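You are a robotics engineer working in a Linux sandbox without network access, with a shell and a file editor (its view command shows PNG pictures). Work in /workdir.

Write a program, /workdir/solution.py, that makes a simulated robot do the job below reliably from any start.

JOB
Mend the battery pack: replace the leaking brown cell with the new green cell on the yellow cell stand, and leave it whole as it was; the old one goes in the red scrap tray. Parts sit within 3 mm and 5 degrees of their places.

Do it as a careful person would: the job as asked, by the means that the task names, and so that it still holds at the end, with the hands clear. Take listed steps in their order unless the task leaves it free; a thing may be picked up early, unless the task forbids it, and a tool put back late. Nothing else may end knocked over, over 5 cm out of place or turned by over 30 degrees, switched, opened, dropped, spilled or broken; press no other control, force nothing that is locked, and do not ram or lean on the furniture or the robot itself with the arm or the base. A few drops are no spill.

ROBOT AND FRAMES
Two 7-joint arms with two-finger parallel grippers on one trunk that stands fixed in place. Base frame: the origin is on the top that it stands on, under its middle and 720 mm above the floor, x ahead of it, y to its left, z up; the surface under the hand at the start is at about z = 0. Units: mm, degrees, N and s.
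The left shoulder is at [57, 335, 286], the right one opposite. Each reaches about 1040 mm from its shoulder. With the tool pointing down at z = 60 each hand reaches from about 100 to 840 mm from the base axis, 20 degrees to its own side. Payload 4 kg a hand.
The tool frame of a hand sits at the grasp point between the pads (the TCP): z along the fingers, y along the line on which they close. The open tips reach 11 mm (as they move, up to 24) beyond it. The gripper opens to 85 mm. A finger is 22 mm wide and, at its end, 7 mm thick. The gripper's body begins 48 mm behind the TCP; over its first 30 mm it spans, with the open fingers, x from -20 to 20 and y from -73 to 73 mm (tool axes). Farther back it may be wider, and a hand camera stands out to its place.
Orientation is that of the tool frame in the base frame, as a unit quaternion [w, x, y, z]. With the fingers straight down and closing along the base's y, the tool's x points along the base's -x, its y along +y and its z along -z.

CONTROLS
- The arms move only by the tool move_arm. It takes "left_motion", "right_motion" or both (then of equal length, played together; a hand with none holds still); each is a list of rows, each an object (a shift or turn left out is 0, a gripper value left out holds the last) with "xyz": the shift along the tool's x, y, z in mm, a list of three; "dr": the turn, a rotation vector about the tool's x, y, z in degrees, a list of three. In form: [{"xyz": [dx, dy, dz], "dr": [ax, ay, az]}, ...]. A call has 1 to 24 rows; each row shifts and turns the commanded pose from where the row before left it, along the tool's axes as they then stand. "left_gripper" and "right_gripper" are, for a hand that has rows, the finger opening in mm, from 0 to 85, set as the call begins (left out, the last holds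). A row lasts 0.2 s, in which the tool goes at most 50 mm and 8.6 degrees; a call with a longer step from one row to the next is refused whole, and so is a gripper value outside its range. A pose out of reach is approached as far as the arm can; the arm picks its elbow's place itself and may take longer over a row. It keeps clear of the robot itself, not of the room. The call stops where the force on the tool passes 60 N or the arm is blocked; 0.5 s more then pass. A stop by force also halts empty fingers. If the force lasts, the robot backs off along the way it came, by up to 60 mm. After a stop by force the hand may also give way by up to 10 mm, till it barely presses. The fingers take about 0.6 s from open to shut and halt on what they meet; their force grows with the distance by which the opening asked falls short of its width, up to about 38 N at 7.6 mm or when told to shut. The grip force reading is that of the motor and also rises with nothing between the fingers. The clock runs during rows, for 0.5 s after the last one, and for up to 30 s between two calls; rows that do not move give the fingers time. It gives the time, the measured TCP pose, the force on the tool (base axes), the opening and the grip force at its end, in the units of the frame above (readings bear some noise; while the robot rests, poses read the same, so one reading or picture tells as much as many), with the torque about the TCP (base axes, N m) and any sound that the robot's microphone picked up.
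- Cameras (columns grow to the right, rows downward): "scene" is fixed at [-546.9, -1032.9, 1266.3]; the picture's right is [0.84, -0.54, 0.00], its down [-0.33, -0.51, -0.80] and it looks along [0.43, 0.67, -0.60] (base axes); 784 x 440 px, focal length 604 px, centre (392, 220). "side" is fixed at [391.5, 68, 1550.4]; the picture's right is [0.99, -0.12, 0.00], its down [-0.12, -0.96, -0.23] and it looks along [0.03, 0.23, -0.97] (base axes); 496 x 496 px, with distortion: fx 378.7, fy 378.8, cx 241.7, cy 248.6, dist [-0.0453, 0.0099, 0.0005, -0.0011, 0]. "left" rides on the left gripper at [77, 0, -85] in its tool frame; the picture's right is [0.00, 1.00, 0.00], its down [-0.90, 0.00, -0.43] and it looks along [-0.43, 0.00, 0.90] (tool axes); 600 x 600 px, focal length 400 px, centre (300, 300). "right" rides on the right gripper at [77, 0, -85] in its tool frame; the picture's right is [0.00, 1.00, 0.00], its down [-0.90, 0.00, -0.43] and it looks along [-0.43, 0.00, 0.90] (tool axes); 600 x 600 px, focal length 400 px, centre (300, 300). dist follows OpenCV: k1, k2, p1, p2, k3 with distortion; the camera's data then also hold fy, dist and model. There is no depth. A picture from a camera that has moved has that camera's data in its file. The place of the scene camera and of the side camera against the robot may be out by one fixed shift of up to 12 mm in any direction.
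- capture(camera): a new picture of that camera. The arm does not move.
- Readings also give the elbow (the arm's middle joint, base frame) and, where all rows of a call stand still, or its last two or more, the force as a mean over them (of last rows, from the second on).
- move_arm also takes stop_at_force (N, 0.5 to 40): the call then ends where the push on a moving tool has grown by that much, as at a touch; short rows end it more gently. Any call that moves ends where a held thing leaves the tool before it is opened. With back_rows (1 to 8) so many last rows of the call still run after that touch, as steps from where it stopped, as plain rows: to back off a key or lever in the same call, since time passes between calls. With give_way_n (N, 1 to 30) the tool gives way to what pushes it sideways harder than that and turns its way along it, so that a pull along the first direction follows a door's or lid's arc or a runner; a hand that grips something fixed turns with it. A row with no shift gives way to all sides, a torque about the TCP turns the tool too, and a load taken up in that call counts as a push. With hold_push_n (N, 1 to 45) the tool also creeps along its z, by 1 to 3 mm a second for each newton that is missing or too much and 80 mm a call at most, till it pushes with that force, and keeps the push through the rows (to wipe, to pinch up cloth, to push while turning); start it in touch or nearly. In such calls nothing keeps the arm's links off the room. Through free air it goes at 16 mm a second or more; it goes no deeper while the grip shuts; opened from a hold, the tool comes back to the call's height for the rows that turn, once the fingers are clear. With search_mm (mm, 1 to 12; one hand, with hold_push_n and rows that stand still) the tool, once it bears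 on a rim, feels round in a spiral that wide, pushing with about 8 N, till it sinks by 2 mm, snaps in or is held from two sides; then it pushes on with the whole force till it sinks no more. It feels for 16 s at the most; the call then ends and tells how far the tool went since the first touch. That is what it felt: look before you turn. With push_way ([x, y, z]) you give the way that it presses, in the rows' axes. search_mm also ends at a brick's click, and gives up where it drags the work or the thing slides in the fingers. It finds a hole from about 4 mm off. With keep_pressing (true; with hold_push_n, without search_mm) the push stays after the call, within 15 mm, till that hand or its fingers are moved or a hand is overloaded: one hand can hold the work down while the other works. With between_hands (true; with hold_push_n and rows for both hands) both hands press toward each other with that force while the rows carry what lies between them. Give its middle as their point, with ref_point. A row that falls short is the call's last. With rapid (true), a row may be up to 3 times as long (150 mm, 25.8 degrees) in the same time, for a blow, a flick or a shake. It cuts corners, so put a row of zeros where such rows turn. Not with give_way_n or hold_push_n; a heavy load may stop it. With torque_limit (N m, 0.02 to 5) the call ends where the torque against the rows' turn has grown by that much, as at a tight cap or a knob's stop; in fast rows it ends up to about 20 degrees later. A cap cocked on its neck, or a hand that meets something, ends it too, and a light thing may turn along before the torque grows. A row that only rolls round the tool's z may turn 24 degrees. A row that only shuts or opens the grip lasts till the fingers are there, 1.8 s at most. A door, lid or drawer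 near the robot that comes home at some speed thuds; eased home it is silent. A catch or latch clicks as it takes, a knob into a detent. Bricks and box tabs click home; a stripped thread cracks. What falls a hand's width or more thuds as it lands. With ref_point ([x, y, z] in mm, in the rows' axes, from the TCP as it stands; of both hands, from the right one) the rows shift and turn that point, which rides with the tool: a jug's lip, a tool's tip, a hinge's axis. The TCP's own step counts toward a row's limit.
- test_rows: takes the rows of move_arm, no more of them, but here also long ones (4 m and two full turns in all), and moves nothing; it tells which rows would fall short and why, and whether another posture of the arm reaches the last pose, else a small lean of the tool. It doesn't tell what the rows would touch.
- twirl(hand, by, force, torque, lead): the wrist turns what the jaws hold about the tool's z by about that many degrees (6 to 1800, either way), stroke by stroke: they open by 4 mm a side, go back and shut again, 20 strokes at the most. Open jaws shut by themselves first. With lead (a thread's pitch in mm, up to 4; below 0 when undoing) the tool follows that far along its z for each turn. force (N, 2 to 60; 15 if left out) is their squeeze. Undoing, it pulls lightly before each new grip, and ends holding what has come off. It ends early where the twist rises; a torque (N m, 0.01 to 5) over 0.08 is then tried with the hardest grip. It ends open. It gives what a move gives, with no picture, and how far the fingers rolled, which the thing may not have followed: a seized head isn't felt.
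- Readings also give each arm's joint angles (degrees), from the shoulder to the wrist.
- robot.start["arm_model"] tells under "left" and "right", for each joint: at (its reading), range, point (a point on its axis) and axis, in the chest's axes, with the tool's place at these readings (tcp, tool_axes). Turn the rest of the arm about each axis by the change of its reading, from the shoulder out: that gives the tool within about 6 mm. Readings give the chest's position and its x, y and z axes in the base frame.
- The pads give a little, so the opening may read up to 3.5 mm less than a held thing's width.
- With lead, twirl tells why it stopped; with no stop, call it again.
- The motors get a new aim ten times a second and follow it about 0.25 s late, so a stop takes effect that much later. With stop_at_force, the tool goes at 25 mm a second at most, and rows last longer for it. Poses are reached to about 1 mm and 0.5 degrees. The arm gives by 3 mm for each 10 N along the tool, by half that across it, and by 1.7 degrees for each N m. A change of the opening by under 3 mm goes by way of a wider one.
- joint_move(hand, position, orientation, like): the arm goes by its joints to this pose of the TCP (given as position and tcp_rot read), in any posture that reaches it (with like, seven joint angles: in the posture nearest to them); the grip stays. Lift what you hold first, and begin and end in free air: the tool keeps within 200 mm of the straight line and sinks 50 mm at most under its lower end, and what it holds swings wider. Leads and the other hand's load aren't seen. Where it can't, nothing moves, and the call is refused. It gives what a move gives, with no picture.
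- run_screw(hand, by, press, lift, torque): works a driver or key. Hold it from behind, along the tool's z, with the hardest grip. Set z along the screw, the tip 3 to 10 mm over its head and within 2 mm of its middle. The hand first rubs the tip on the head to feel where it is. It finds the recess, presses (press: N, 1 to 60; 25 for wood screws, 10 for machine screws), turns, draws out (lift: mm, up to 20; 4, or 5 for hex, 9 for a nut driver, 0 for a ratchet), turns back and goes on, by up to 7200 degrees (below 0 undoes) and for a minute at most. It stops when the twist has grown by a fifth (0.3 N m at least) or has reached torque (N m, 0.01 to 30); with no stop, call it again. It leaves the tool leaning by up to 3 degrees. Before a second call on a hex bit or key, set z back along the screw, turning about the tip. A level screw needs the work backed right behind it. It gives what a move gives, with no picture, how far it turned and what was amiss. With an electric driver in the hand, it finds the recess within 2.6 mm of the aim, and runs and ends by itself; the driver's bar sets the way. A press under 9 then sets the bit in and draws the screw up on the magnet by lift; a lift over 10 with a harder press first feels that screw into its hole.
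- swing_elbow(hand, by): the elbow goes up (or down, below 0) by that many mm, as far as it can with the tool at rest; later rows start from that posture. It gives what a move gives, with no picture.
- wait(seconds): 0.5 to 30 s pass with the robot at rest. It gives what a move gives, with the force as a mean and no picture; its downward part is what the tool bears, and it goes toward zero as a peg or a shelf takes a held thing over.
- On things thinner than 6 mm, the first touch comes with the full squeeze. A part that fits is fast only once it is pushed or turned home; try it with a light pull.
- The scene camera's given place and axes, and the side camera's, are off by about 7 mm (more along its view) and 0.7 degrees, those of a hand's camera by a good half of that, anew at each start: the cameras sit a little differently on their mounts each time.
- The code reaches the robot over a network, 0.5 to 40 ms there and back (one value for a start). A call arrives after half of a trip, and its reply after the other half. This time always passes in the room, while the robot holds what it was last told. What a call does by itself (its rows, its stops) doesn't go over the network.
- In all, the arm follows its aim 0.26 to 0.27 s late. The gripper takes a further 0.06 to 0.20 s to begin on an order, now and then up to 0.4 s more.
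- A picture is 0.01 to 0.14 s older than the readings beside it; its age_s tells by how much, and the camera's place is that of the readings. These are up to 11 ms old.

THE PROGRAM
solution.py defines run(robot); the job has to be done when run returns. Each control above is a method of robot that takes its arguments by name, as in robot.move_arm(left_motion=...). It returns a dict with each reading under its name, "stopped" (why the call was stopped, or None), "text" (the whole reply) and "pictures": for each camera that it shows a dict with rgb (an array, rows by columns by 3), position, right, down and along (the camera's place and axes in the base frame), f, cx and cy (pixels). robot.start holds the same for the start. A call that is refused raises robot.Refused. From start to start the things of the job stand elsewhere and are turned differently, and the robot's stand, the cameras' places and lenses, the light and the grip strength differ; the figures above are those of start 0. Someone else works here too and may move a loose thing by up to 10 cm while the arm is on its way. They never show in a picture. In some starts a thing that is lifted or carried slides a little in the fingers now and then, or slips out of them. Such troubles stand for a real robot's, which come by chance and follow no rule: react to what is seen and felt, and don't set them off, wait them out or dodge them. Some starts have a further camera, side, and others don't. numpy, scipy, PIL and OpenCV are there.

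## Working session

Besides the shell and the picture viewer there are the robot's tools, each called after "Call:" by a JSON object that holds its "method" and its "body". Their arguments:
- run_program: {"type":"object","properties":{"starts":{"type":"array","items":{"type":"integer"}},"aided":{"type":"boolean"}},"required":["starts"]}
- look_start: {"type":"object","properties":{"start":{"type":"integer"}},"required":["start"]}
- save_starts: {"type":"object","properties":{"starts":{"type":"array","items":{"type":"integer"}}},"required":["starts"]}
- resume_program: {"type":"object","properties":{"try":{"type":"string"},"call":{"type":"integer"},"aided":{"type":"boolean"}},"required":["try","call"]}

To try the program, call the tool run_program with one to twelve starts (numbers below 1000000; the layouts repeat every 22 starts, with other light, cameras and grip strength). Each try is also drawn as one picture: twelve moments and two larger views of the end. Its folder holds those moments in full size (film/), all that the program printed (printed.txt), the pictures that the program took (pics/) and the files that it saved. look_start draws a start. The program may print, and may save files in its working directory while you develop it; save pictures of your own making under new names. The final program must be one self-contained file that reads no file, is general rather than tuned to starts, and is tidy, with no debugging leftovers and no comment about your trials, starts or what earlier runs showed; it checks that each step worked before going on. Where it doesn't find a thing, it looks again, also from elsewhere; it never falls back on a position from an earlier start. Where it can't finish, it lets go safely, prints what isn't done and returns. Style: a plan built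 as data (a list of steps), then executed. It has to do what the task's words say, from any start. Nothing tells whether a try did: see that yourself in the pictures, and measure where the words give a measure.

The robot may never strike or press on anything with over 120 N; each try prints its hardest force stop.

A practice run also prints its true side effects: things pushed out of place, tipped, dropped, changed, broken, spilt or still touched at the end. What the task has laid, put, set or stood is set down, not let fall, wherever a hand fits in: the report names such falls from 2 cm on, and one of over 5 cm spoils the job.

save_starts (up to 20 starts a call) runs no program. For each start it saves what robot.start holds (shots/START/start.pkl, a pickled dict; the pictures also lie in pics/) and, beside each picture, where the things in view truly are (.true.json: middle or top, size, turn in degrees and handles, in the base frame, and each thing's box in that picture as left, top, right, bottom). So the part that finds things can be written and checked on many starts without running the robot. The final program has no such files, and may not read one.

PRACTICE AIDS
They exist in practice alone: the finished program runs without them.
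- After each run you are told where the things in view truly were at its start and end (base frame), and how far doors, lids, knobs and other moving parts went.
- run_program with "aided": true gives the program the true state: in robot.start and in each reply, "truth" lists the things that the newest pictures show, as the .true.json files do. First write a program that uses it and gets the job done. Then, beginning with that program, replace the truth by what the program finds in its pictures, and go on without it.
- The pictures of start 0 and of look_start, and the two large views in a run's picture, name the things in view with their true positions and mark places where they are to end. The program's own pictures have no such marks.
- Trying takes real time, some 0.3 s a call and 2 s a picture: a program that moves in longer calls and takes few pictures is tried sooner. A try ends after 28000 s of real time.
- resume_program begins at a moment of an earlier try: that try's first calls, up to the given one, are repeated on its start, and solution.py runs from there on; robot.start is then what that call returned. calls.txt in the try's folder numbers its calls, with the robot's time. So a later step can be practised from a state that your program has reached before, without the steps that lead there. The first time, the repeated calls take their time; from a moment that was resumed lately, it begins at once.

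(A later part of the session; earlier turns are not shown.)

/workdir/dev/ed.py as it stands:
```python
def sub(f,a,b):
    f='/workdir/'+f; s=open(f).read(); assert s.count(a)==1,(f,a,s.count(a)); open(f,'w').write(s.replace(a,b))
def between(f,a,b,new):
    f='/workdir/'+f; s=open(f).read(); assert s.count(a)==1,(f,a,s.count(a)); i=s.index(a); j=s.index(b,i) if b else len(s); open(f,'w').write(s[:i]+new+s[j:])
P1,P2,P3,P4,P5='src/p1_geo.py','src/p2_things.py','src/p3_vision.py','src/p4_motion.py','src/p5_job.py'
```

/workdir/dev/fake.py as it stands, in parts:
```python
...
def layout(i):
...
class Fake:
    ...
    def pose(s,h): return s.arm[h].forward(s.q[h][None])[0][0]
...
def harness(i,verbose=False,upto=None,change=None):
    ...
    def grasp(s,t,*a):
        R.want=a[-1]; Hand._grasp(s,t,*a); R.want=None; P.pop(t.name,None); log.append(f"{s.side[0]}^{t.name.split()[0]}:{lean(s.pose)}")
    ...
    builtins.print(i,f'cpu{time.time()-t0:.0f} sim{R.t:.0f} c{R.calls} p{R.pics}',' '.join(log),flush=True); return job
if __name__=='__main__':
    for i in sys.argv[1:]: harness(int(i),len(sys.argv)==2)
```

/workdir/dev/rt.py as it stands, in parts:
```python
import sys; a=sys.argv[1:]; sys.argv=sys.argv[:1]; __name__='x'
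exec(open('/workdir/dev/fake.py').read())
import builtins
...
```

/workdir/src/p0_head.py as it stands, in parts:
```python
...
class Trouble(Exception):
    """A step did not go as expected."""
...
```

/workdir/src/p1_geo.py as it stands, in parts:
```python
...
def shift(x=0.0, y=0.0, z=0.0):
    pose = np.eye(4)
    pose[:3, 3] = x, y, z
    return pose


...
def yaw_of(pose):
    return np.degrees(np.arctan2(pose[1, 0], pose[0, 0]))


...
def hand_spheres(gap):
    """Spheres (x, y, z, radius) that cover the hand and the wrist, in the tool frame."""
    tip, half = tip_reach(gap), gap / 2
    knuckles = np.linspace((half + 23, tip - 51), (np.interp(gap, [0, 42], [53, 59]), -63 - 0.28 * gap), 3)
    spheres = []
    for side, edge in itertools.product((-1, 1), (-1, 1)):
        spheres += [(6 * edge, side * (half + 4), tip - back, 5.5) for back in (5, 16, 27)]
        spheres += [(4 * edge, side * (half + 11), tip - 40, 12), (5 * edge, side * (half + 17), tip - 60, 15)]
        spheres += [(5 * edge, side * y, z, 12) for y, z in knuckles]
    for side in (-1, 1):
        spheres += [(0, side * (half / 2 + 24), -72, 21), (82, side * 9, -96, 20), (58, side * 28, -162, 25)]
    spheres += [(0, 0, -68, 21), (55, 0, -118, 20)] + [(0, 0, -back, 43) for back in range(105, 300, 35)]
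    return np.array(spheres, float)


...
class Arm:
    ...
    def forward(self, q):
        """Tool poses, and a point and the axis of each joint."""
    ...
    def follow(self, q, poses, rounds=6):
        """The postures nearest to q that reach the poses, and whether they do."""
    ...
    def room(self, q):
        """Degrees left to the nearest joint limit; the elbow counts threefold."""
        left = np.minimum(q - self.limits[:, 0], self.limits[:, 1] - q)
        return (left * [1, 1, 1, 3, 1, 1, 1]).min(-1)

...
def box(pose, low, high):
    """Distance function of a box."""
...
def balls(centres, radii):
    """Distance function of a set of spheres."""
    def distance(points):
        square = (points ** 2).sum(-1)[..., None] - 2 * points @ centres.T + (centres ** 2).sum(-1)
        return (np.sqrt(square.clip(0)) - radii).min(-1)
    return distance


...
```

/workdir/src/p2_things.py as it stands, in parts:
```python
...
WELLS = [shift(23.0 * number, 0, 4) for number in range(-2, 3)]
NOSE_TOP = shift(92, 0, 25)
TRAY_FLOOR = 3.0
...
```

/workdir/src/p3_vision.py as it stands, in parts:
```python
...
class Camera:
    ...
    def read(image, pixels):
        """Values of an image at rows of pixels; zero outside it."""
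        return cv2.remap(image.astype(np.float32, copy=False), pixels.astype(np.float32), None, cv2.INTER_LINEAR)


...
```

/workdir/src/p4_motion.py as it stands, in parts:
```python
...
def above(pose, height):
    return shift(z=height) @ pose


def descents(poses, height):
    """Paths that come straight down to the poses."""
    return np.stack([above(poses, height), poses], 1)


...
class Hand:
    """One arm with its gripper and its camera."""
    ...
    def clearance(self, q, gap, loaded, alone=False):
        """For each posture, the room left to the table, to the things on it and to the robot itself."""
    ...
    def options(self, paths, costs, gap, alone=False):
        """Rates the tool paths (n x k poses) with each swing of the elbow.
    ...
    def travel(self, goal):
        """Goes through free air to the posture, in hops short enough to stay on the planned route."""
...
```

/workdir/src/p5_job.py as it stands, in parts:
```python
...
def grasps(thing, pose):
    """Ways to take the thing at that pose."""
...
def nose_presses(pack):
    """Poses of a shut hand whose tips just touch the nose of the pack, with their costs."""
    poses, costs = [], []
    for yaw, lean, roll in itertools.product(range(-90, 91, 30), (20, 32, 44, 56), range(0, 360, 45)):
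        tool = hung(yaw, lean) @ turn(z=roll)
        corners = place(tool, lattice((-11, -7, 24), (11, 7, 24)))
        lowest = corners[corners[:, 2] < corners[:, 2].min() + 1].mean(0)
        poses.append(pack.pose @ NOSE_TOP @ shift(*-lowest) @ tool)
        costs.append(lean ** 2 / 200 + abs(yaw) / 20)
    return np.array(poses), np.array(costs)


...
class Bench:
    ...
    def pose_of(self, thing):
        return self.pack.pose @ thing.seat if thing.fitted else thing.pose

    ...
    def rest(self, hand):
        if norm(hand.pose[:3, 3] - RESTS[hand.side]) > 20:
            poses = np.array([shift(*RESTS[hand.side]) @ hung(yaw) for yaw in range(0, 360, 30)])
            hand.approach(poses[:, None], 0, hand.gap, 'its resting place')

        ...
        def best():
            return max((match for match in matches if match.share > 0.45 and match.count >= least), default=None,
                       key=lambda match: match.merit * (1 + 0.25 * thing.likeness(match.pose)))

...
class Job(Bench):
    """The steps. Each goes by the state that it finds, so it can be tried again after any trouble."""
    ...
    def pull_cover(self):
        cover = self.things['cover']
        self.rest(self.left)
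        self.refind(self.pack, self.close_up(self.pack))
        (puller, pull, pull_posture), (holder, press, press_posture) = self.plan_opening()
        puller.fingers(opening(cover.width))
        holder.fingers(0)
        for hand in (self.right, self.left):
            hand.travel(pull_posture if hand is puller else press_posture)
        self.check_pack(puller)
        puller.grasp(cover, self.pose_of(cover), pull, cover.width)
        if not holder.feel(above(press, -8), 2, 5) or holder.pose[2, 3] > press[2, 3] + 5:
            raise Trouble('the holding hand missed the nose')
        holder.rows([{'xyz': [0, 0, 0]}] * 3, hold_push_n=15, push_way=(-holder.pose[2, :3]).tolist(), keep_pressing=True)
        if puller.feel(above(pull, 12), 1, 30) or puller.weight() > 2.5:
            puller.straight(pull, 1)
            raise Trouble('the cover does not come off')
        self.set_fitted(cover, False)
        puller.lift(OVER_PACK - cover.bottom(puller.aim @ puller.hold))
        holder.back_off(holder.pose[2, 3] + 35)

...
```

View /workdir/dev/m.png

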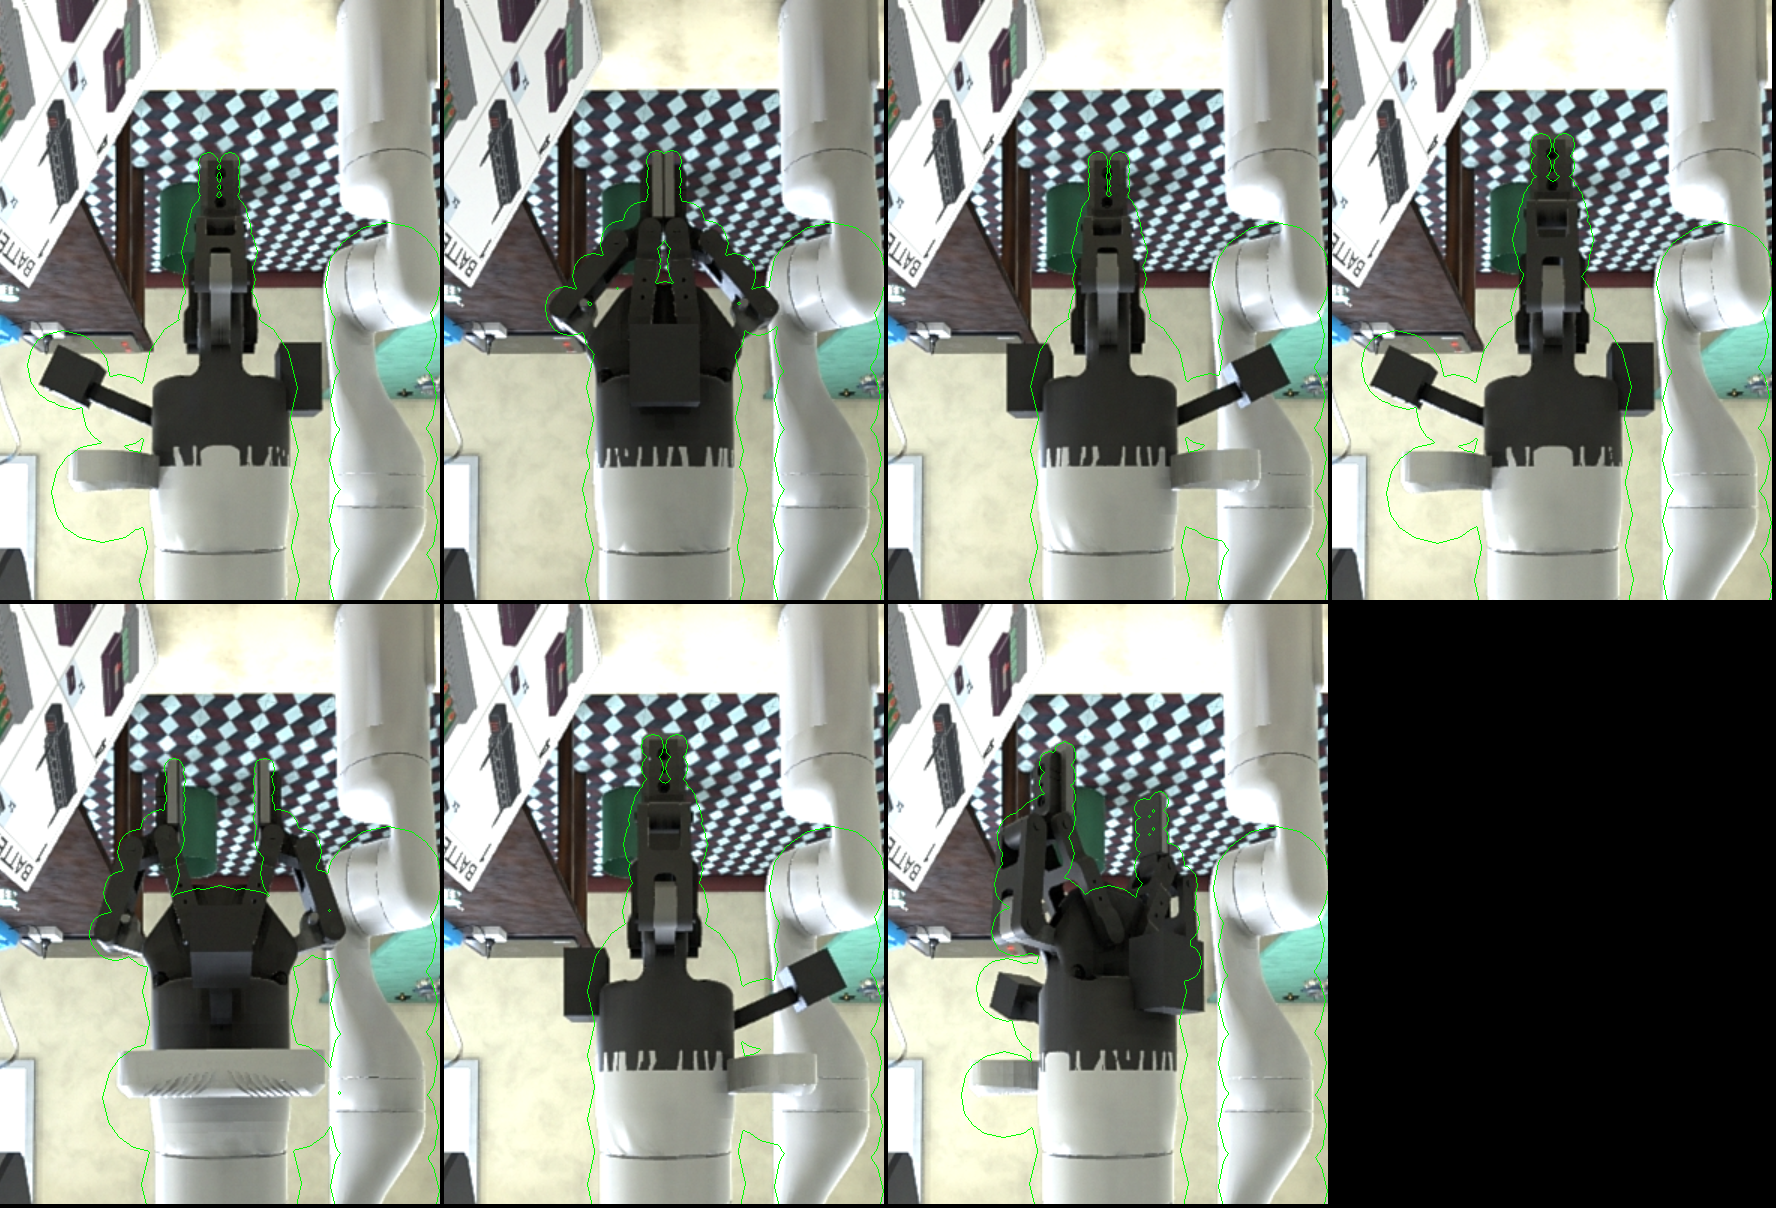

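```bash
cd /workdir; cat > dev/t.py <<'E'
exec(open('/workdir/dev/ed.py').read())
sub(P1, """(58, side * 28, -162, 25)]
""", """(60, side * 28, -151, 24)]
        spheres += [(-40, side * 7, -back, 19) for back in (91, 111)]
""")
E
python dev/t.py; (python dev/fake.py 0 1 2 3 4 5 6 7 8 9 10 | cut -c1-330 > dev/f1.txt) & (python dev/fake.py 11 12 13 14 15 16 17 18 19 20 21| cut -c1-330 > dev/f2.txt); wait; cat dev/f1.txt dev/f2.txt
```

```text
0 cpu19 sim278 c143 p36 hold56 l^cover:0 v315,-200l0t0h93 r^board:0 v90,150l0t0h114 r^old:13 v36,-207l49t62h108 r^new:0 v149,43l0t0h102 r^board:0 v155,65l0t0h110 r^cover:0 v155,65l0t0h114 r^cover:0 v155,65l0t0h0
1 cpu21 sim284 c148 p36 hold56 l^cover:0 v315,-250l0t0h96 r^board:12 v115,175l12t0h114 r^old:25 v36,-198l37t62h111 r^new:13 v124,10l13t0h132 r^board:0 v132,31l0t0h103 r^cover:0 v132,31l0t0h102 r^cover:0 v132,31l0t0h0
2 cpu26 sim348 c165 p40 hold44 l^cover:0 v390,-225l0t0h100 r^board:0 v215,250l0t0h114 r^old:13 v36,-207l49t62h109 r^new:35 v140,-25l55t0h45 r^new:13 v175,109l13t0h102 r^board:0 v159,125l0t0h102 r^cover:0 v159,125l0t0h102 r^cover:0 v159,125l0t0h0
3 cpu28 sim295 c156 p36 hold44 l^cover:24 v340,-225l24t0h95 r^board:0 v65,150l0t0h114 r^old:13 v36,-207l49t62h127 r^new:0 v175,164l0t0h102 r^board:0 v174,187l0t0h102 r^cover:0 v174,187l0t0h117 r^cover:0 v174,187l0t0h0
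4 cpu21 sim317 c151 p36 hold56 l^cover:36 v340,-175l36t0h96 r^board:12 v90,125l12t0h114 r^old:25 v108,-23l37t62h109 r^new:13 v121,211l13t0h102 r^board:12 v99,217l12t0h102 r^cover:0 v99,217l0t0h102 r^cover:0 v99,217l0t0h0
5 cpu20 sim280 c144 p36 hold56 l^cover:0 v315,-200l0t0h94 r^board:12 v215,75l12t0h114 r^old:25 v36,-198l37t62h104 r^new:25 v122,38l25t0h102 r^board:12 v121,61l12t0h102 r^cover:0 v121,61l0t0h102 r^cover:0 v121,61l0t0h0
6 cpu29 sim322 c150 p36 hold56 l^cover:24 v315,-250l24t0h99 r^board:12 v215,300l12t0h118 r^old:25 v132,34l37t62h105 r^new:13 v117,194l13t0h102 r^board:12 v95,202l12t0h132 r^cover:0 v95,202l0t0h102 r^cover:0 v95,202l0t0h0
7 cpu26 sim276 c146 p36 hold56 l^cover:12 v365,-125l12t0h94 r^board:0 v90,125l0t0h114 r^old:13 v36,-207l49t62h103 r^new:25 v187,120l25t0h102 r^board:0 v190,143l0t0h102 r^cover:0 v190,143l0t0h105 r^cover:0 v190,143l0t0h0
8 cpu29 sim283 c145 p36 hold44 r^cover:0 v215,250l0t0h97 r^board:0 v315,-225l0t0h114 r^old:13 v36,-207l49t62h113 r^new:13 v148,56l13t0h102 r^board:0 v132,72l0t0h104 r^cover:0 v132,72l0t0h102 r^cover:0 v132,72l0t0h0
9 cpu22 sim302 c149 p36 hold56 l^cover:12 v315,-250l12t0h101 r^board:0 v165,25l0t0h114 r^old:13 v36,-207l49t62h109 r^new:0 v170,155l0t0h102 r^board:0 v152,170l0t0h102 r^cover:0 v152,170l0t0h102 r^cover:0 v152,170l0t0h0
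10 cpu19 sim287 c148 p36 hold56 r^cover:0 v365,-250l0t0h106 r^board:0 v165,100l0t0h114 r^old:13 v36,-207l49t62h99 r^new:0 v112,174l0t0h102 r^board:12 v126,192l12t0h132 r^cover:0 v126,192l0t0h102 r^cover:12 v126,192l12t0h0
11 cpu18 sim279 c147 p36 hold56 l^cover:0 v315,-250l0t0h94 r^board:0 v265,-125l0t0h114 r^old:13 v36,-207l49t62h120 r^new:0 v197,35l0t0h111 r^board:0 v201,58l0t0h102 r^cover:0 v201,58l0t0h113 r^cover:0 v201,58l0t0h0
12 cpu51 sim119 c56 p14 hold44 !!take the cover off: the left arm finds no clear way hold44 !!take the cover off: the left arm finds no clear way hold44 !!take the cover off: the left arm finds no clear way hold44 !!take the cover off: the left arm finds no clear way hold44 !!take the cover off: the left arm finds no clear way h
13 cpu25 sim308 c151 p36 hold56 l^cover:0 v315,-225l0t0h102 r^board:0 v115,150l0t0h114 r^old:13 v36,-207l49t62h108 r^new:13 v147,22l13t0h110 r^board:0 v161,41l0t0h102 r^cover:0 v161,41l0t0h107 r^cover:0 v161,41l0t0h0
14 cpu19 sim315 c166 p36 hold44 l^cover:12 v365,-175l12t0h114 r^board:0 v340,-300l0t0h261 r^old:13 v36,-207l49t62h112 r^new:13 v113,89l13t0h104 r^board:0 v108,111l0t0h133 r^cover:0 v108,111l0t0h118 r^cover:0 v108,111l0t0h0
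15 cpu27 sim300 c149 p36 hold56 l^cover:24 v340,-225l24t0h98 r^board:0 v65,150l0t0h114 r^old:13 v36,-207l49t62h109 r^new:0 v173,191l0t0h102 r^board:0 v154,204l0t0h102 r^cover:0 v154,204l0t0h102 r^cover:0 v154,204l0t0h0
16 cpu21 sim290 c149 p36 hold44 l^cover:24 v340,-175l24t0h93 r^board:0 v190,25l0t0h114 r^old:13 v36,-207l49t62h104 r^new:0 v95,158l0t0h102 r^board:0 v118,160l0t0h102 r^cover:0 v118,160l0t0h105 r^cover:0 v118,160l0t0h0
17 cpu20 sim311 c157 p36 hold56 l^cover:24 v365,-200l24t0h103 r^board:0 v40,175l0t0h114 r^old:13 v36,-207l49t62h124 r^new:0 v125,152l0t0h102 r^board:0 v132,174l0t0h102 r^cover:12 v132,174l12t0h126 r^cover:0 v132,174l0t0h0
18 cpu22 sim307 c153 p36 hold56 l^cover:0 v365,-200l0t0h107 r^board:12 v190,150l12t0h114 r^old:13 v36,-207l49t62h114 r^new:25 v140,27l25t0h104 r^board:0 v126,46l0t0h102 r^cover:0 v126,46l0t0h102 r^cover:0 v126,46l0t0h0
19 cpu22 sim288 c147 p36 hold56 l^cover:0 v340,-225l0t0h102 r^board:0 v115,150l0t0h114 r^old:13 v36,-207l49t62h112 r^new:0 v200,29l0t0h102 r^board:0 v202,52l0t0h102 r^cover:0 v202,52l0t0h107 r^cover:0 v202,52l0t0h0
20 cpu20 sim274 c152 p36 hold56 l^cover:12 v315,-250l12t0h100 r^board:0 v240,100l0t0h119 r^old:13 v36,-207l49t62h127 r^new:0 v144,120l0t0h102 r^board:0 v141,143l0t0h102 r^cover:0 v141,143l0t0h108 r^cover:0 v141,143l0t0h0
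21 cpu25 sim282 c151 p36 hold56 l^cover:12 v365,-150l12t0h150 r^board:0 v65,150l0t0h114 r^old:13 v36,-207l49t62h127 r^new:13 v196,166l13t0h102 r^board:0 v198,189l0t0h117 r^cover:0 v198,189l0t0h199 r^cover:0 v198,189l0t0h0
```

```bash
cd /workdir; cat > dev/t.py <<'E'
exec(open('/workdir/dev/fake.py').read().replace("if __name__=='__main__':","if 0:"))
import builtins
P=builtins.print
_tr=Hand.travel
def tr(s,goal):
    try: _tr(s,goal)
    except NoWay:
        P(s.side,'from',s.q,s.pose[:3,3],'to',goal,s.arm.forward(goal[None])[0][0][:3,3],'room',np.array(s.clearance(np.array([s.q,goal]),s.gap,True)).T,'other',s.other.q,s.other.pose[:3,3])
        P(np.array(s.clearance(np.linspace(s.q,goal,20),s.gap,True)))
        raise
Hand.travel=tr
harness(12,upto=5)
E
python dev/t.py | cut -c1-420
```

```text
left from [ -23.   19.   33.   68.  -10.   95. -127.] [380. 640. 400.] to [  94.   51.   19.   93.    3.   77. -110.] [173.  31.  79.] room [[228. 128.  82.]
 [ 55.   6.   6.]] other [ 47.  27. -32. 115.   4.  21.  29.] [141. 141. 151.]
[[228. 228. 228. 228. 228. 228. 228. 228. 220. 202. 184. 167. 151. 135. 120. 106.  92.  79.  66.  55.]
 [128. 128. 128. 115.  98.  86.  44.  20.   1. -21. -45. -70. -89. -85. -81. -62. -34.  -6.  18.   6.]
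 [ 82.  82.  82.  82.  81.  81.  81.  80.  76.  72.  68.  64.  58.  35.  -5. -47. -85. -77. -38.   6.]]
left from [ -23.   19.   33.   68.  -10.   95. -127.] [380. 640. 400.] to [ 42.  68. -56.  86.  35.  96. -35.] [174.  31.  78.] room [[228. 128.  99.]
 [ 54.   5.   6.]] other [  76.   27.   -0.  105.  -10.   39. -142.] [140. 144. 151.]
[[ 228.  228.  228.  228.  228.  228.  226.  205.  187.  169.  152.  136.  122.  109.   97.   86.   76.   68.   60.   54.]
 [ 128.  128.  121.   95.   73.   71.   34.   -6.  -44.  -66.  -88.  -97. -103.  -95.  -88. -101.  -97.  -62.  -23.    5.]
 [  99.   99.   99.   99.   99.   99.   99.   99.   98.   98.   95.   91.   88.   80.   70.   59.   47.   34.   21.    6.]]
left from [ -23.   19.   33.   68.  -10.   95. -127.] [380. 640. 400.] to [95. 52. 19. 93.  3. 77. 24.] [170.  30.  78.] room [[228. 128.  76.]
 [ 54.   4.   5.]] other [ 39.  36. -54. 107.  36.  43.  -2.] [146. 125. 151.]
[[ 228.  228.  228.  228.  228.  228.  228.  228.  220.  202.  184.  167.  151.  135.  119.  105.   91.   78.   66.   54.]
 [ 128.  128.  128.  115.   98.   84.   43.   19.   -1.  -22.  -46.  -71.  -91.  -73.  -69.  -73.  -41.   -5.   15.    4.]
 [  76.   76.   76.   76.   75.   75.   75.   75.   74.   70.   60.   39.   18.   -3.  -33.  -76. -103.  -62.  -19.    5.]]
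left from [ -23.   19.   33.   68.  -10.   95. -127.] [380. 640. 400.] to [ 42.  68. -56.  87.  34.  96. 100.] [171.  31.  79.] room [[228. 128. 102.]
 [ 55.   3.  15.]] other [ 69.  22.  -0. 119. -37.  24.  70.] [146. 122. 151.]
[[ 228.  228.  228.  228.  228.  228.  226.  205.  185.  167.  151.  136.  122.  109.   97.   87.   79.   70.   62.   55.]
 [ 128.  128.  121.   95.   73.   72.   33.   -8.  -44.  -65.  -88.  -96.  -96. -105. -101.  -82.  -48.  -24.    4.    3.]
 [ 102.  102.  102.  102.  102.  101.  101.  101.  101.   99.   95.   92.   87.   79.   72.   57.   47.   36.   21.   15.]]
left from [ -23.   19.   33.   68.  -10.   95. -127.] [380. 640. 400.] to [ 95.  52.  19.  93.   3.  78. -66.] [169.  28.  75.] room [[228. 128.  76.]
 [ 53.   7.   4.]] other [ 31.  48. -74. 107.  55.  56. -19.] [146. 125. 151.]
[[228. 228. 228. 228. 228. 228. 228. 228. 219. 200. 183. 166. 149. 134. 118. 104.  90.  77.  65.  53.]
 [128. 128. 128. 115.  98.  85.  43.  20.  -0. -22. -46. -72. -91. -87. -79. -60. -50. -25.   3.   7.]
 [ 76.  76.  76.  76.  75.  75.  75.  75.  74.  70.  59.  38.  16.  -4. -48. -93. -83. -40. -17.   4.]]
left from [ -23.   19.   33.   68.  -10.   95. -127.] [380. 640. 400.] to [ 42.  68. -56.  87.  35.  96.  10.] [177.  33.  79.] room [[228. 128. 102.]
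 [ 55.   3.  16.]] other [ 96.  24.  35. 120. -58.  35.  89.] [146. 122. 151.]
[[ 228.  228.  228.  228.  228.  228.  226.  206.  187.  169.  152.  136.  122.  109.   98.   88.   78.   69.   61.   55.]
 [ 128.  128.  121.   95.   73.   71.   36.   -6.  -43.  -65.  -87.  -96.  -96.  -86.  -90. -106.  -68.  -36.   -9.    3.]
 [ 102.  102.  102.  102.  102.  101.  101.  101.  101.   99.   95.   92.   87.   80.   72.   64.   56.   43.   31.   16.]]
12 cpu54 sim119 c56 p14 hold44 !!take the cover off: the left arm finds no clear way hold44 !!take the cover off: the left arm finds no clear way hold44 !!take the cover off: the left arm finds no clear way hold44 !!take the cover off: the left arm finds no clear way hold44 !!take the cover off: the left arm finds no clear way hold44 !!take the cover off: the left arm finds no clear way FAILED
```

```bash
cd /workdir; cat > dev/po.py <<'E'
exec(open('/workdir/dev/fake.py').read().replace("if __name__=='__main__':","if 0:"))
import builtins,inspect
P=builtins.print
def study(i):
    R=Fake(i); job=Job(R)
    for n,p in layout(i).items(): job.things[n].pose=p
    for h in (job.left,job.right): job.rest(h)
    cover = job.things['cover']; self=job
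    ways = grasps(cover, self.pose_of(cover))
    pulls, pull_costs = np.array([grasp.tools[0] for grasp in ways]), np.array([grasp.cost for grasp in ways])
    presses, press_costs = nose_presses(self.pack); rise=62; gap=66
    lifted = box(self.pose_of(cover), (-73, -21, 0), (73, 21, 63 + rise))
    out=[]
    for puller, holder in ((self.left, self.right), (self.right, self.left)):
        pulling = puller.options(descents(pulls, rise), pull_costs, gap, alone=True)
        scores, numbers, postures = holder.options(descents(above(presses, 8), 20), press_costs, 0, alone=True)
        if not len(scores) or not len(pulling[0]): out.append(f'none {len(pulling[0])} {len(scores)}'); continue
        low = holder.arm.follow(postures, presses[numbers])[0]
        centres, radii = holder.arm.spheres(np.vstack([postures, low]), 0)
        cover_room = (lifted(centres) - radii).min(1); best=(-99,)
        for score, number, posture in list(zip(*pulling))[:60]:
            q = puller.arm.follow([posture] * 2, descents(pulls[[number]], rise)[0])[0]
            spheres, sizes = puller.arm.spheres(q, gap)
            room0 = (balls(spheres.reshape(-1, 3), np.tile(sizes + sizes.clip(0, 50) / 5, 2))(centres) - radii).min(1).reshape(2,-1).min(0)
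            cr=cover_room.reshape(2,-1).min(0); room=np.minimum(room0,cr*2)
            totals = np.where(room > 5, score + scores + 1.5 * room.clip(0, 25), -np.inf); c=totals.argmax()
            if totals[c]>best[0]: best=(totals[c],score,scores[c],room0[c],cr[c],np.degrees(np.arccos(-presses[numbers[c]][2,2])))
        out.append(f'{puller.side} pulls n{len(pulling[0])},{len(scores)} top {pulling[0][0]:.0f},{scores[0]:.0f} best {np.array(best)}')
    P(i,round(yaw_of(job.pack.pose)),' | '.join(out),flush=True)
for i in sys.argv[1:]: study(int(i))
E
(python dev/po.py 0 1 2 3 4 5 6 7 8 9 10 > dev/f1.txt) & (python dev/po.py 11 12 13 14 15 16 17 18 19 20 21 > dev/f2.txt); wait; cat dev/f1.txt dev/f2.txt
```

```text
0 -106 left pulls n194,134 top 56,30 best [106.  56.  24.  21.   9.  56.] | right pulls n289,263 top 56,40 best [101.  56.  28.  23.   6.  44.]
1 -111 left pulls n120,14 top 51,17 best [76. 51. 17. 40.  3. 56.] | right pulls n191,211 top 51,37 best [97. 51. 28. 13.  6. 44.]
2 -45 left pulls n160,249 top 53,43 best [110.  49.  35.  19.   9.  44.] | right pulls n300,338 top 56,43 best [113.  56.  31.  27.   9.  44.]
3 -88 left pulls n113,236 top 49,43 best [94. 44. 32. 12.  6. 44.] | right pulls n260,348 top 56,43 best [104.  50.  29.  17.   9.  44.]
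4 -15 left pulls n41,309 top 43,43 best [78. 43. 21. 10.  7. 56.] | right pulls n132,327 top 49,43 best [-99]
5 -88 left pulls n82,136 top 50,37 best [100.  50.  25.  26.   9.  56.] | right pulls n148,292 top 50,43 best [98. 49. 30. 14.  7. 44.]
6 -20 left pulls n57,485 top 43,43 best [84. 34. 26. 16.  9. 56.] | right pulls n170,535 top 51,43 best [102.  51.  25.  23.   9.  56.]
7 -97 left pulls n153,264 top 53,40 best [102.  51.  25.  22.   9.  56.] | right pulls n322,391 top 55,43 best [107.  50.  35.  15.   9.  44.]
8 -45 left pulls n210,102 top 51,43 best [66. 48. 10.  6.  3. 56.] | right pulls n316,260 top 51,43 best [96. 51. 25. 15.  7. 44.]
9 -40 left pulls n141,204 top 50,43 best [103.  50.  25.  36.   9.  56.] | right pulls n255,250 top 56,43 best [96. 53. 22. 14.  9. 56.]
10 -128 left pulls n39,23 top 41,33 best [28. 25. -6.  8.  3. 56.] | right pulls n293,21 top 55,20 best [69. 48. 13.  6.  3. 56.]
11 -99 left pulls n224,137 top 55,37 best [106.  55.  25.  21.   9.  56.] | right pulls n309,373 top 55,43 best [101.  55.  28.  26.   6.  44.]
12 -73 left pulls n155,64 top 53,40 best [-99] | right pulls n256,206 top 56,43 best [92. 51. 33.  6.  7. 44.]
13 -126 left pulls n310,14 top 56,17 best [80. 56. 17. 23.  3. 56.] | right pulls n296,178 top 56,37 best [100.  56.  18.  18.   9.  44.]
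14 -78 left pulls n141,76 top 53,40 best [102.  50.  34.  15.   6.  44.] | right pulls n240,181 top 55,40 best [107.  55.  31.  13.   7.  44.]
15 -35 left pulls n124,271 top 49,43 best [92. 47. 21. 16.  9. 56.] | right pulls n214,257 top 56,43 best [94. 51. 22. 14.  9. 56.]
16 -175 left pulls n84,29 top 44,34 best [61. 44. -1. 29.  6. 44.] | none 324 0
17 -109 left pulls n101,71 top 48,36 best [79. 48. 10. 23.  7. 56.] | right pulls n293,83 top 54,36 best [85. 51. 17. 11.  7. 56.]
18 -54 left pulls n154,149 top 47,42 best [105.  46.  26.  26.  11.  56.] | right pulls n187,296 top 47,43 best [101.  41.  33.  19.   9.  44.]
19 -94 left pulls n236,227 top 55,37 best [106.  55.  25.  21.   9.  56.] | right pulls n302,380 top 55,43 best [101.  55.  29.  11.   6.  44.]
20 -83 left pulls n147,179 top 53,40 best [104.  51.  25.  36.   9.  56.] | right pulls n255,292 top 56,43 best [103.  56.  29.  14.   6.  44.]
21 -94 left pulls n124,215 top 49,43 best [102.  48.  26.  22.   9.  56.] | right pulls n310,334 top 55,43 best [110.  53.  31.  17.   9.  44.]
```

```bash
cd /workdir; cat > dev/t.py <<'E'
exec(open('/workdir/dev/ed.py').read())
sub(P2,"NOSE_TOP = shift(92, 0, 25)","NOSE_TOP = shift(96, 0, 25)")
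sub(P5,"itertools.product(range(-90, 91, 30), (20, 32, 44, 56), range(0, 360, 45))","itertools.product(range(-80, 81, 20), (20, 32, 44, 56), range(0, 360, 30))")
sub(P5,"""        for hand in (self.right, self.left):
            hand.travel(pull_posture if hand is puller else press_posture)
""","""        postures = {puller: pull_posture, holder: press_posture}
        try:
            for hand in (self.right, self.left):
                hand.travel(postures[hand])
        except NoWay:
            self.rest(self.right)
            for hand in (self.left, self.right):
                hand.travel(postures[hand])
""")
E
python dev/t.py; (python dev/po.py 0 1 2 3 4 5 6 7 8 9 10 > dev/f1.txt) & (python dev/po.py 11 12 13 14 15 16 17 18 19 20 21 > dev/f2.txt); wait; cat dev/f1.txt dev/f2.txt
```

```text
0 -106 left pulls n194,418 top 56,41 best [115.  56.  22.  40.  15.  56.] | right pulls n289,823 top 56,44 best [114.  56.  29.  21.  10.  44.]
1 -111 left pulls n120,170 top 51,31 best [106.  51.  22.  53.  11.  56.] | right pulls n191,734 top 51,42 best [106.  48.  23.  23.  12.  44.]
2 -45 left pulls n160,802 top 53,45 best [119.  47.  36.  34.  12.  44.] | right pulls n300,1131 top 56,45 best [121.  56.  28.  26.  13.  44.]
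3 -88 left pulls n113,959 top 49,45 best [103.  44.  35.  19.   8.  44.] | right pulls n260,1110 top 56,45 best [114.  54.  41.  15.   6.  32.]
4 -15 left pulls n41,1178 top 43,45 best [81. 43. 25.  9. 10. 56.] | right pulls n132,1207 top 49,45 best [81. 45. 19. 11.  7. 56.]
5 -88 left pulls n82,586 top 50,41 best [111.  48.  33.  49.  10.  44.] | right pulls n148,1093 top 50,44 best [115.  47.  31.  25.  13.  44.]
6 -20 left pulls n57,1416 top 43,45 best [93. 34. 26. 24. 11. 56.] | right pulls n170,1529 top 51,45 best [105.  51.  25.  19.  11.  56.]
7 -97 left pulls n153,731 top 53,44 best [121.  48.  35.  27.  13.  44.] | right pulls n322,1208 top 55,45 best [120.  53.  32.  24.  12.  44.]
8 -45 left pulls n210,622 top 51,45 best [114.  45.  34.  36.  12.  44.] | right pulls n316,955 top 51,45 best [109.  45.  29.  27.  12.  44.]
9 -40 left pulls n141,813 top 50,45 best [112.  50.  25.  30.  15.  56.] | right pulls n255,923 top 56,45 best [111.  53.  39.  13.   6.  32.]
10 -128 left pulls n39,174 top 41,39 best [54. 25.  6. 15. 11. 56.] | right pulls n293,137 top 55,27 best [87. 49. 25. 17.  4. 32.]
11 -99 left pulls n224,645 top 55,43 best [118.  55.  33.  30.  10.  44.] | right pulls n309,1177 top 55,45 best [127.  54.  35.  25.  13.  44.]
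12 -73 left pulls n155,437 top 53,45 best [115.  46.  34.  34.  12.  44.] | right pulls n256,851 top 56,45 best [109.  51.  34.  22.   8.  44.]
13 -126 left pulls n310,82 top 56,15 best [97. 56.  9. 36. 11. 56.] | right pulls n296,522 top 56,39 best [113.  54.  21.  27.  13.  44.]
14 -78 left pulls n141,333 top 53,42 best [113.  46.  29.  27.  13.  44.] | right pulls n240,600 top 55,42 best [113.  55.  25.  22.  13.  44.]
15 -35 left pulls n124,891 top 49,45 best [107.  47.  26.  24.  11.  56.] | right pulls n214,892 top 56,45 best [98. 49. 22. 18. 11. 56.]
16 -175 left pulls n84,133 top 44,42 best [100.  44.  39.  68.   6.  32.] | right pulls n324,45 top 56,28 best [84. 56. 16. 27.  4. 32.]
17 -109 left pulls n101,332 top 48,41 best [97. 48. 20. 25. 10. 56.] | right pulls n293,371 top 54,41 best [94. 49. 33.  8.  5. 32.]
18 -54 left pulls n154,592 top 47,45 best [112.  39.  36.  31.  13.  44.] | right pulls n187,1060 top 47,45 best [109.  39.  33.  25.  13.  44.]
19 -94 left pulls n236,655 top 55,43 best [128.  55.  35.  30.  13.  44.] | right pulls n302,1238 top 55,45 best [114.  55.  29.  30.  10.  44.]
20 -83 left pulls n147,765 top 53,44 best [111.  51.  35.  24.   8.  44.] | right pulls n255,1038 top 56,45 best [111.  56.  29.  18.  10.  44.]
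21 -94 left pulls n124,880 top 49,45 best [107.  46.  35.  17.  11.  44.] | right pulls n310,1086 top 55,45 best [124.  54.  35.  33.  12.  44.]
```

```bash
cd /workdir; cat > dev/t.py <<'E'
exec(open('/workdir/dev/ed.py').read())
between(P5,"            low = holder.arm.follow(postures, presses[numbers])[0]","        if best[1] is None:\n            raise Trouble('the hands cannot both","""            low = holder.arm.follow(postures, presses[numbers])[0]
            centres, radii = holder.arm.spheres(np.vstack([postures, low]), 0)
            centres = np.hstack(np.split(centres, 2))
            radii = np.tile(radii, 2)
            cover_room = (lifted(centres) - radii).min(1)
            scores = np.where(cover_room > 3, scores + 2 * cover_room.clip(0, 12), -np.inf)
            kept = np.argsort(-scores)[:300]
            for score, number, posture in zip(*pulling):
                if score + scores.max() + 37 <= best[0]:
                    break
                q = puller.arm.follow([posture] * 2, descents(pulls[[number]], rise)[0])[0]
                spheres, sizes = puller.arm.spheres(q, gap)
                solid = balls(spheres.reshape(-1, 3), np.tile(sizes + sizes.clip(0, 50) / 5, 2))
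                room = (solid(centres[kept]) - radii).min(1)
                totals = np.where(room > 5, score + scores[kept] + 1.5 * room.clip(0, 25), -np.inf)
                if totals.max() > best[0]:
                    choice = kept[totals.argmax()]
                    best = (totals.max(), (puller, pulls[number], posture),
                            (holder, presses[numbers[choice]], postures[choice]))
""")
E
python dev/t.py; (python dev/fake.py 0 1 2 3 4 5 6 7 8 9 10 | cut -c1-250 > dev/f1.txt) & (python dev/fake.py 11 12 13 14 15 16 17 18 19 20 21| cut -c1-250 > dev/f2.txt); wait; cat dev/f1.txt dev/f2.txt
```

```text
0 cpu19 sim281 c146 p36 hold56 l^cover:0 v315,-200l0t0h93 r^board:0 v90,150l0t0h114 r^old:13 v36,-207l49t62h103 r^new:0 v149,43l0t0h102 r^board:0 v155,65l0t0h112 r^cover:0 v155,65l0t0h102 r^cover:0 v155,65l0t0h0
1 cpu19 sim287 c149 p36 hold44 l^cover:0 v315,-250l0t0h96 r^board:12 v115,175l12t0h114 r^old:25 v36,-198l37t62h111 r^new:13 v124,10l13t0h132 r^board:0 v132,31l0t0h103 r^cover:0 v132,31l0t0h102 r^cover:0 v132,31l0t0h0
2 cpu25 sim354 c168 p40 hold44 l^cover:12 v390,-225l12t0h99 r^board:0 v215,250l0t0h114 r^old:13 v36,-207l49t62h109 r^new:35 v140,-25l55t0h45 r^new:13 v175,109l13t0h102 r^board:0 v159,125l0t0h102 r^cover:0 v159,125l0t0h102 r^cover:0 v159,125l0t0h0
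3 cpu22 sim275 c150 p36 hold44 l^cover:12 v340,-225l12t0h104 r^board:0 v90,125l0t0h114 r^old:13 v36,-207l49t62h103 r^new:0 v175,164l0t0h102 r^board:0 v174,187l0t0h106 r^cover:0 v174,187l0t0h140 r^cover:0 v174,187l0t0h0
4 cpu22 sim340 c155 p36 hold56 l^cover:36 v340,-175l36t0h96 r^board:12 v90,125l12t0h114 r^old:25 v108,-23l37t62h108 r^new:13 v121,211l13t0h102 r^board:12 v99,217l12t0h102 r^cover:0 v99,217l0t0h102 r^cover:0 v99,217l0t0h0
5 cpu20 sim281 c142 p36 hold44 l^cover:0 v365,-150l0t0h104 r^board:12 v215,75l12t0h114 r^old:25 v36,-198l37t62h104 r^new:25 v122,38l25t0h102 r^board:12 v121,61l12t0h102 r^cover:0 v121,61l0t0h102 r^cover:0 v121,61l0t0h0
6 cpu20 sim319 c153 p36 hold56 l^cover:24 v315,-250l24t0h99 r^board:12 v215,300l12t0h118 r^old:25 v132,34l37t62h105 r^new:13 v117,194l13t0h102 r^board:12 v95,202l12t0h132 r^cover:0 v95,202l0t0h102 r^cover:0 v95,202l0t0h0
7 cpu19 sim278 c145 p36 hold44 l^cover:12 v365,-125l12t0h101 r^board:0 v90,125l0t0h114 r^old:13 v36,-207l49t62h103 r^new:25 v187,120l25t0h102 r^board:0 v190,143l0t0h102 r^cover:0 v190,143l0t0h105 r^cover:0 v190,143l0t0h0
8 cpu22 sim305 c149 p36 hold44 l^cover:0 v315,-250l0t0h123 r^board:0 v215,150l0t0h114 r^old:13 v36,-207l49t62h109 r^new:13 v148,56l13t0h102 r^board:0 v132,72l0t0h102 r^cover:0 v132,72l0t0h178 r^cover:0 v132,72l0t0h0
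9 cpu19 sim301 c148 p36 hold44 l^cover:12 v315,-250l12t0h101 r^board:0 v165,25l0t0h114 r^old:13 v36,-207l49t62h99 r^new:0 v170,155l0t0h102 r^board:0 v152,170l0t0h102 r^cover:0 v152,170l0t0h102 r^cover:0 v152,170l0t0h0
10 cpu22 sim325 c163 p36 hold32 r^cover:0 v340,-250l0t0h102 r^board:0 v165,100l0t0h114 r^old:13 v36,-207l49t62h111 r^new:0 v112,174l0t0h102 r^board:12 v126,192l12t0h132 r^cover:0 v126,192l0t0h102 r^cover:0 v126,192l0t0h0
11 cpu16 sim286 c146 p36 hold44 l^cover:0 v315,-250l0t0h94 r^board:0 v265,-125l0t0h114 r^old:13 v36,-207l49t62h119 r^new:0 v197,35l0t0h111 r^board:0 v201,58l0t0h102 r^cover:0 v201,58l0t0h113 r^cover:0 v201,58l0t0h0
12 cpu28 sim366 c187 p44 hold44 l^cover:12 v315,-200l12t0h96 r^board:0 v40,175l0t0h114 r^old:13 v36,-207l49t62h101 r^new:20 v315,-267l20t90h82 r^new:35 v340,-300l55t0h56 r^new:0 v152,105l0t0h126 r^board:0 v145,127l0t0h102 r^cover:0 v145,127l0t0h121 r
13 cpu22 sim311 c153 p36 hold56 l^cover:0 v315,-225l0t0h102 r^board:0 v115,150l0t0h114 r^old:13 v36,-207l49t62h108 r^new:13 v147,22l13t0h110 r^board:0 v161,41l0t0h102 r^cover:0 v161,41l0t0h107 r^cover:0 v161,41l0t0h0
14 cpu21 sim313 c164 p36 hold44 l^cover:12 v365,-175l12t0h113 r^board:0 v340,-300l0t0h261 r^old:13 v36,-207l49t62h112 r^new:13 v113,89l13t0h104 r^board:0 v108,111l0t0h133 r^cover:0 v108,111l0t0h118 r^cover:0 v108,111l0t0h0
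15 cpu22 sim297 c149 p36 hold56 l^cover:24 v340,-225l24t0h98 r^board:0 v65,150l0t0h114 r^old:13 v36,-207l49t62h109 r^new:0 v173,191l0t0h102 r^board:0 v154,204l0t0h102 r^cover:0 v154,204l0t0h102 r^cover:0 v154,204l0t0h0
16 cpu21 sim288 c148 p36 hold32 l^cover:24 v340,-175l24t0h93 r^board:0 v190,25l0t0h114 r^old:13 v36,-207l49t62h110 r^new:0 v95,158l0t0h102 r^board:0 v118,160l0t0h102 r^cover:0 v118,160l0t0h102 r^cover:0 v118,160l0t0h0
17 cpu19 sim304 c157 p36 hold56 l^cover:24 v365,-200l24t0h103 r^board:0 v40,175l0t0h114 r^old:13 v36,-207l49t62h124 r^new:0 v125,152l0t0h102 r^board:0 v132,174l0t0h102 r^cover:0 v132,174l0t0h125 r^cover:0 v132,174l0t0h0
18 cpu22 sim303 c148 p36 hold44 l^cover:12 v340,-225l12t0h94 r^board:12 v190,150l12t0h114 r^old:13 v36,-207l49t62h114 r^new:25 v140,27l25t0h104 r^board:0 v126,46l0t0h102 r^cover:0 v126,46l0t0h144 r^cover:0 v126,46l0t0h0
19 cpu18 sim297 c147 p36 hold44 l^cover:0 v340,-225l0t0h102 r^board:0 v115,100l0t0h114 r^old:13 v36,-207l49t62h108 r^new:0 v200,29l0t0h102 r^board:0 v202,52l0t0h102 r^cover:0 v202,52l0t0h111 r^cover:0 v202,52l0t0h0
20 cpu16 sim272 c154 p36 hold44 l^cover:12 v315,-250l12t0h100 r^board:0 v240,100l0t0h114 r^old:13 v36,-207l49t62h103 r^new:0 v144,120l0t0h104 r^board:0 v141,143l0t0h102 r^cover:0 v141,143l0t0h114 r^cover:0 v141,143l0t0h0
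21 cpu21 sim288 c156 p36 hold44 l^cover:24 v365,-150l24t0h104 r^board:0 v65,150l0t0h114 r^old:13 v36,-207l49t62h110 r^new:13 v196,166l13t0h104 r^board:0 v198,189l0t0h114 r^cover:0 v198,189l0t0h157 r^cover:0 v198,189l0t0h0
```

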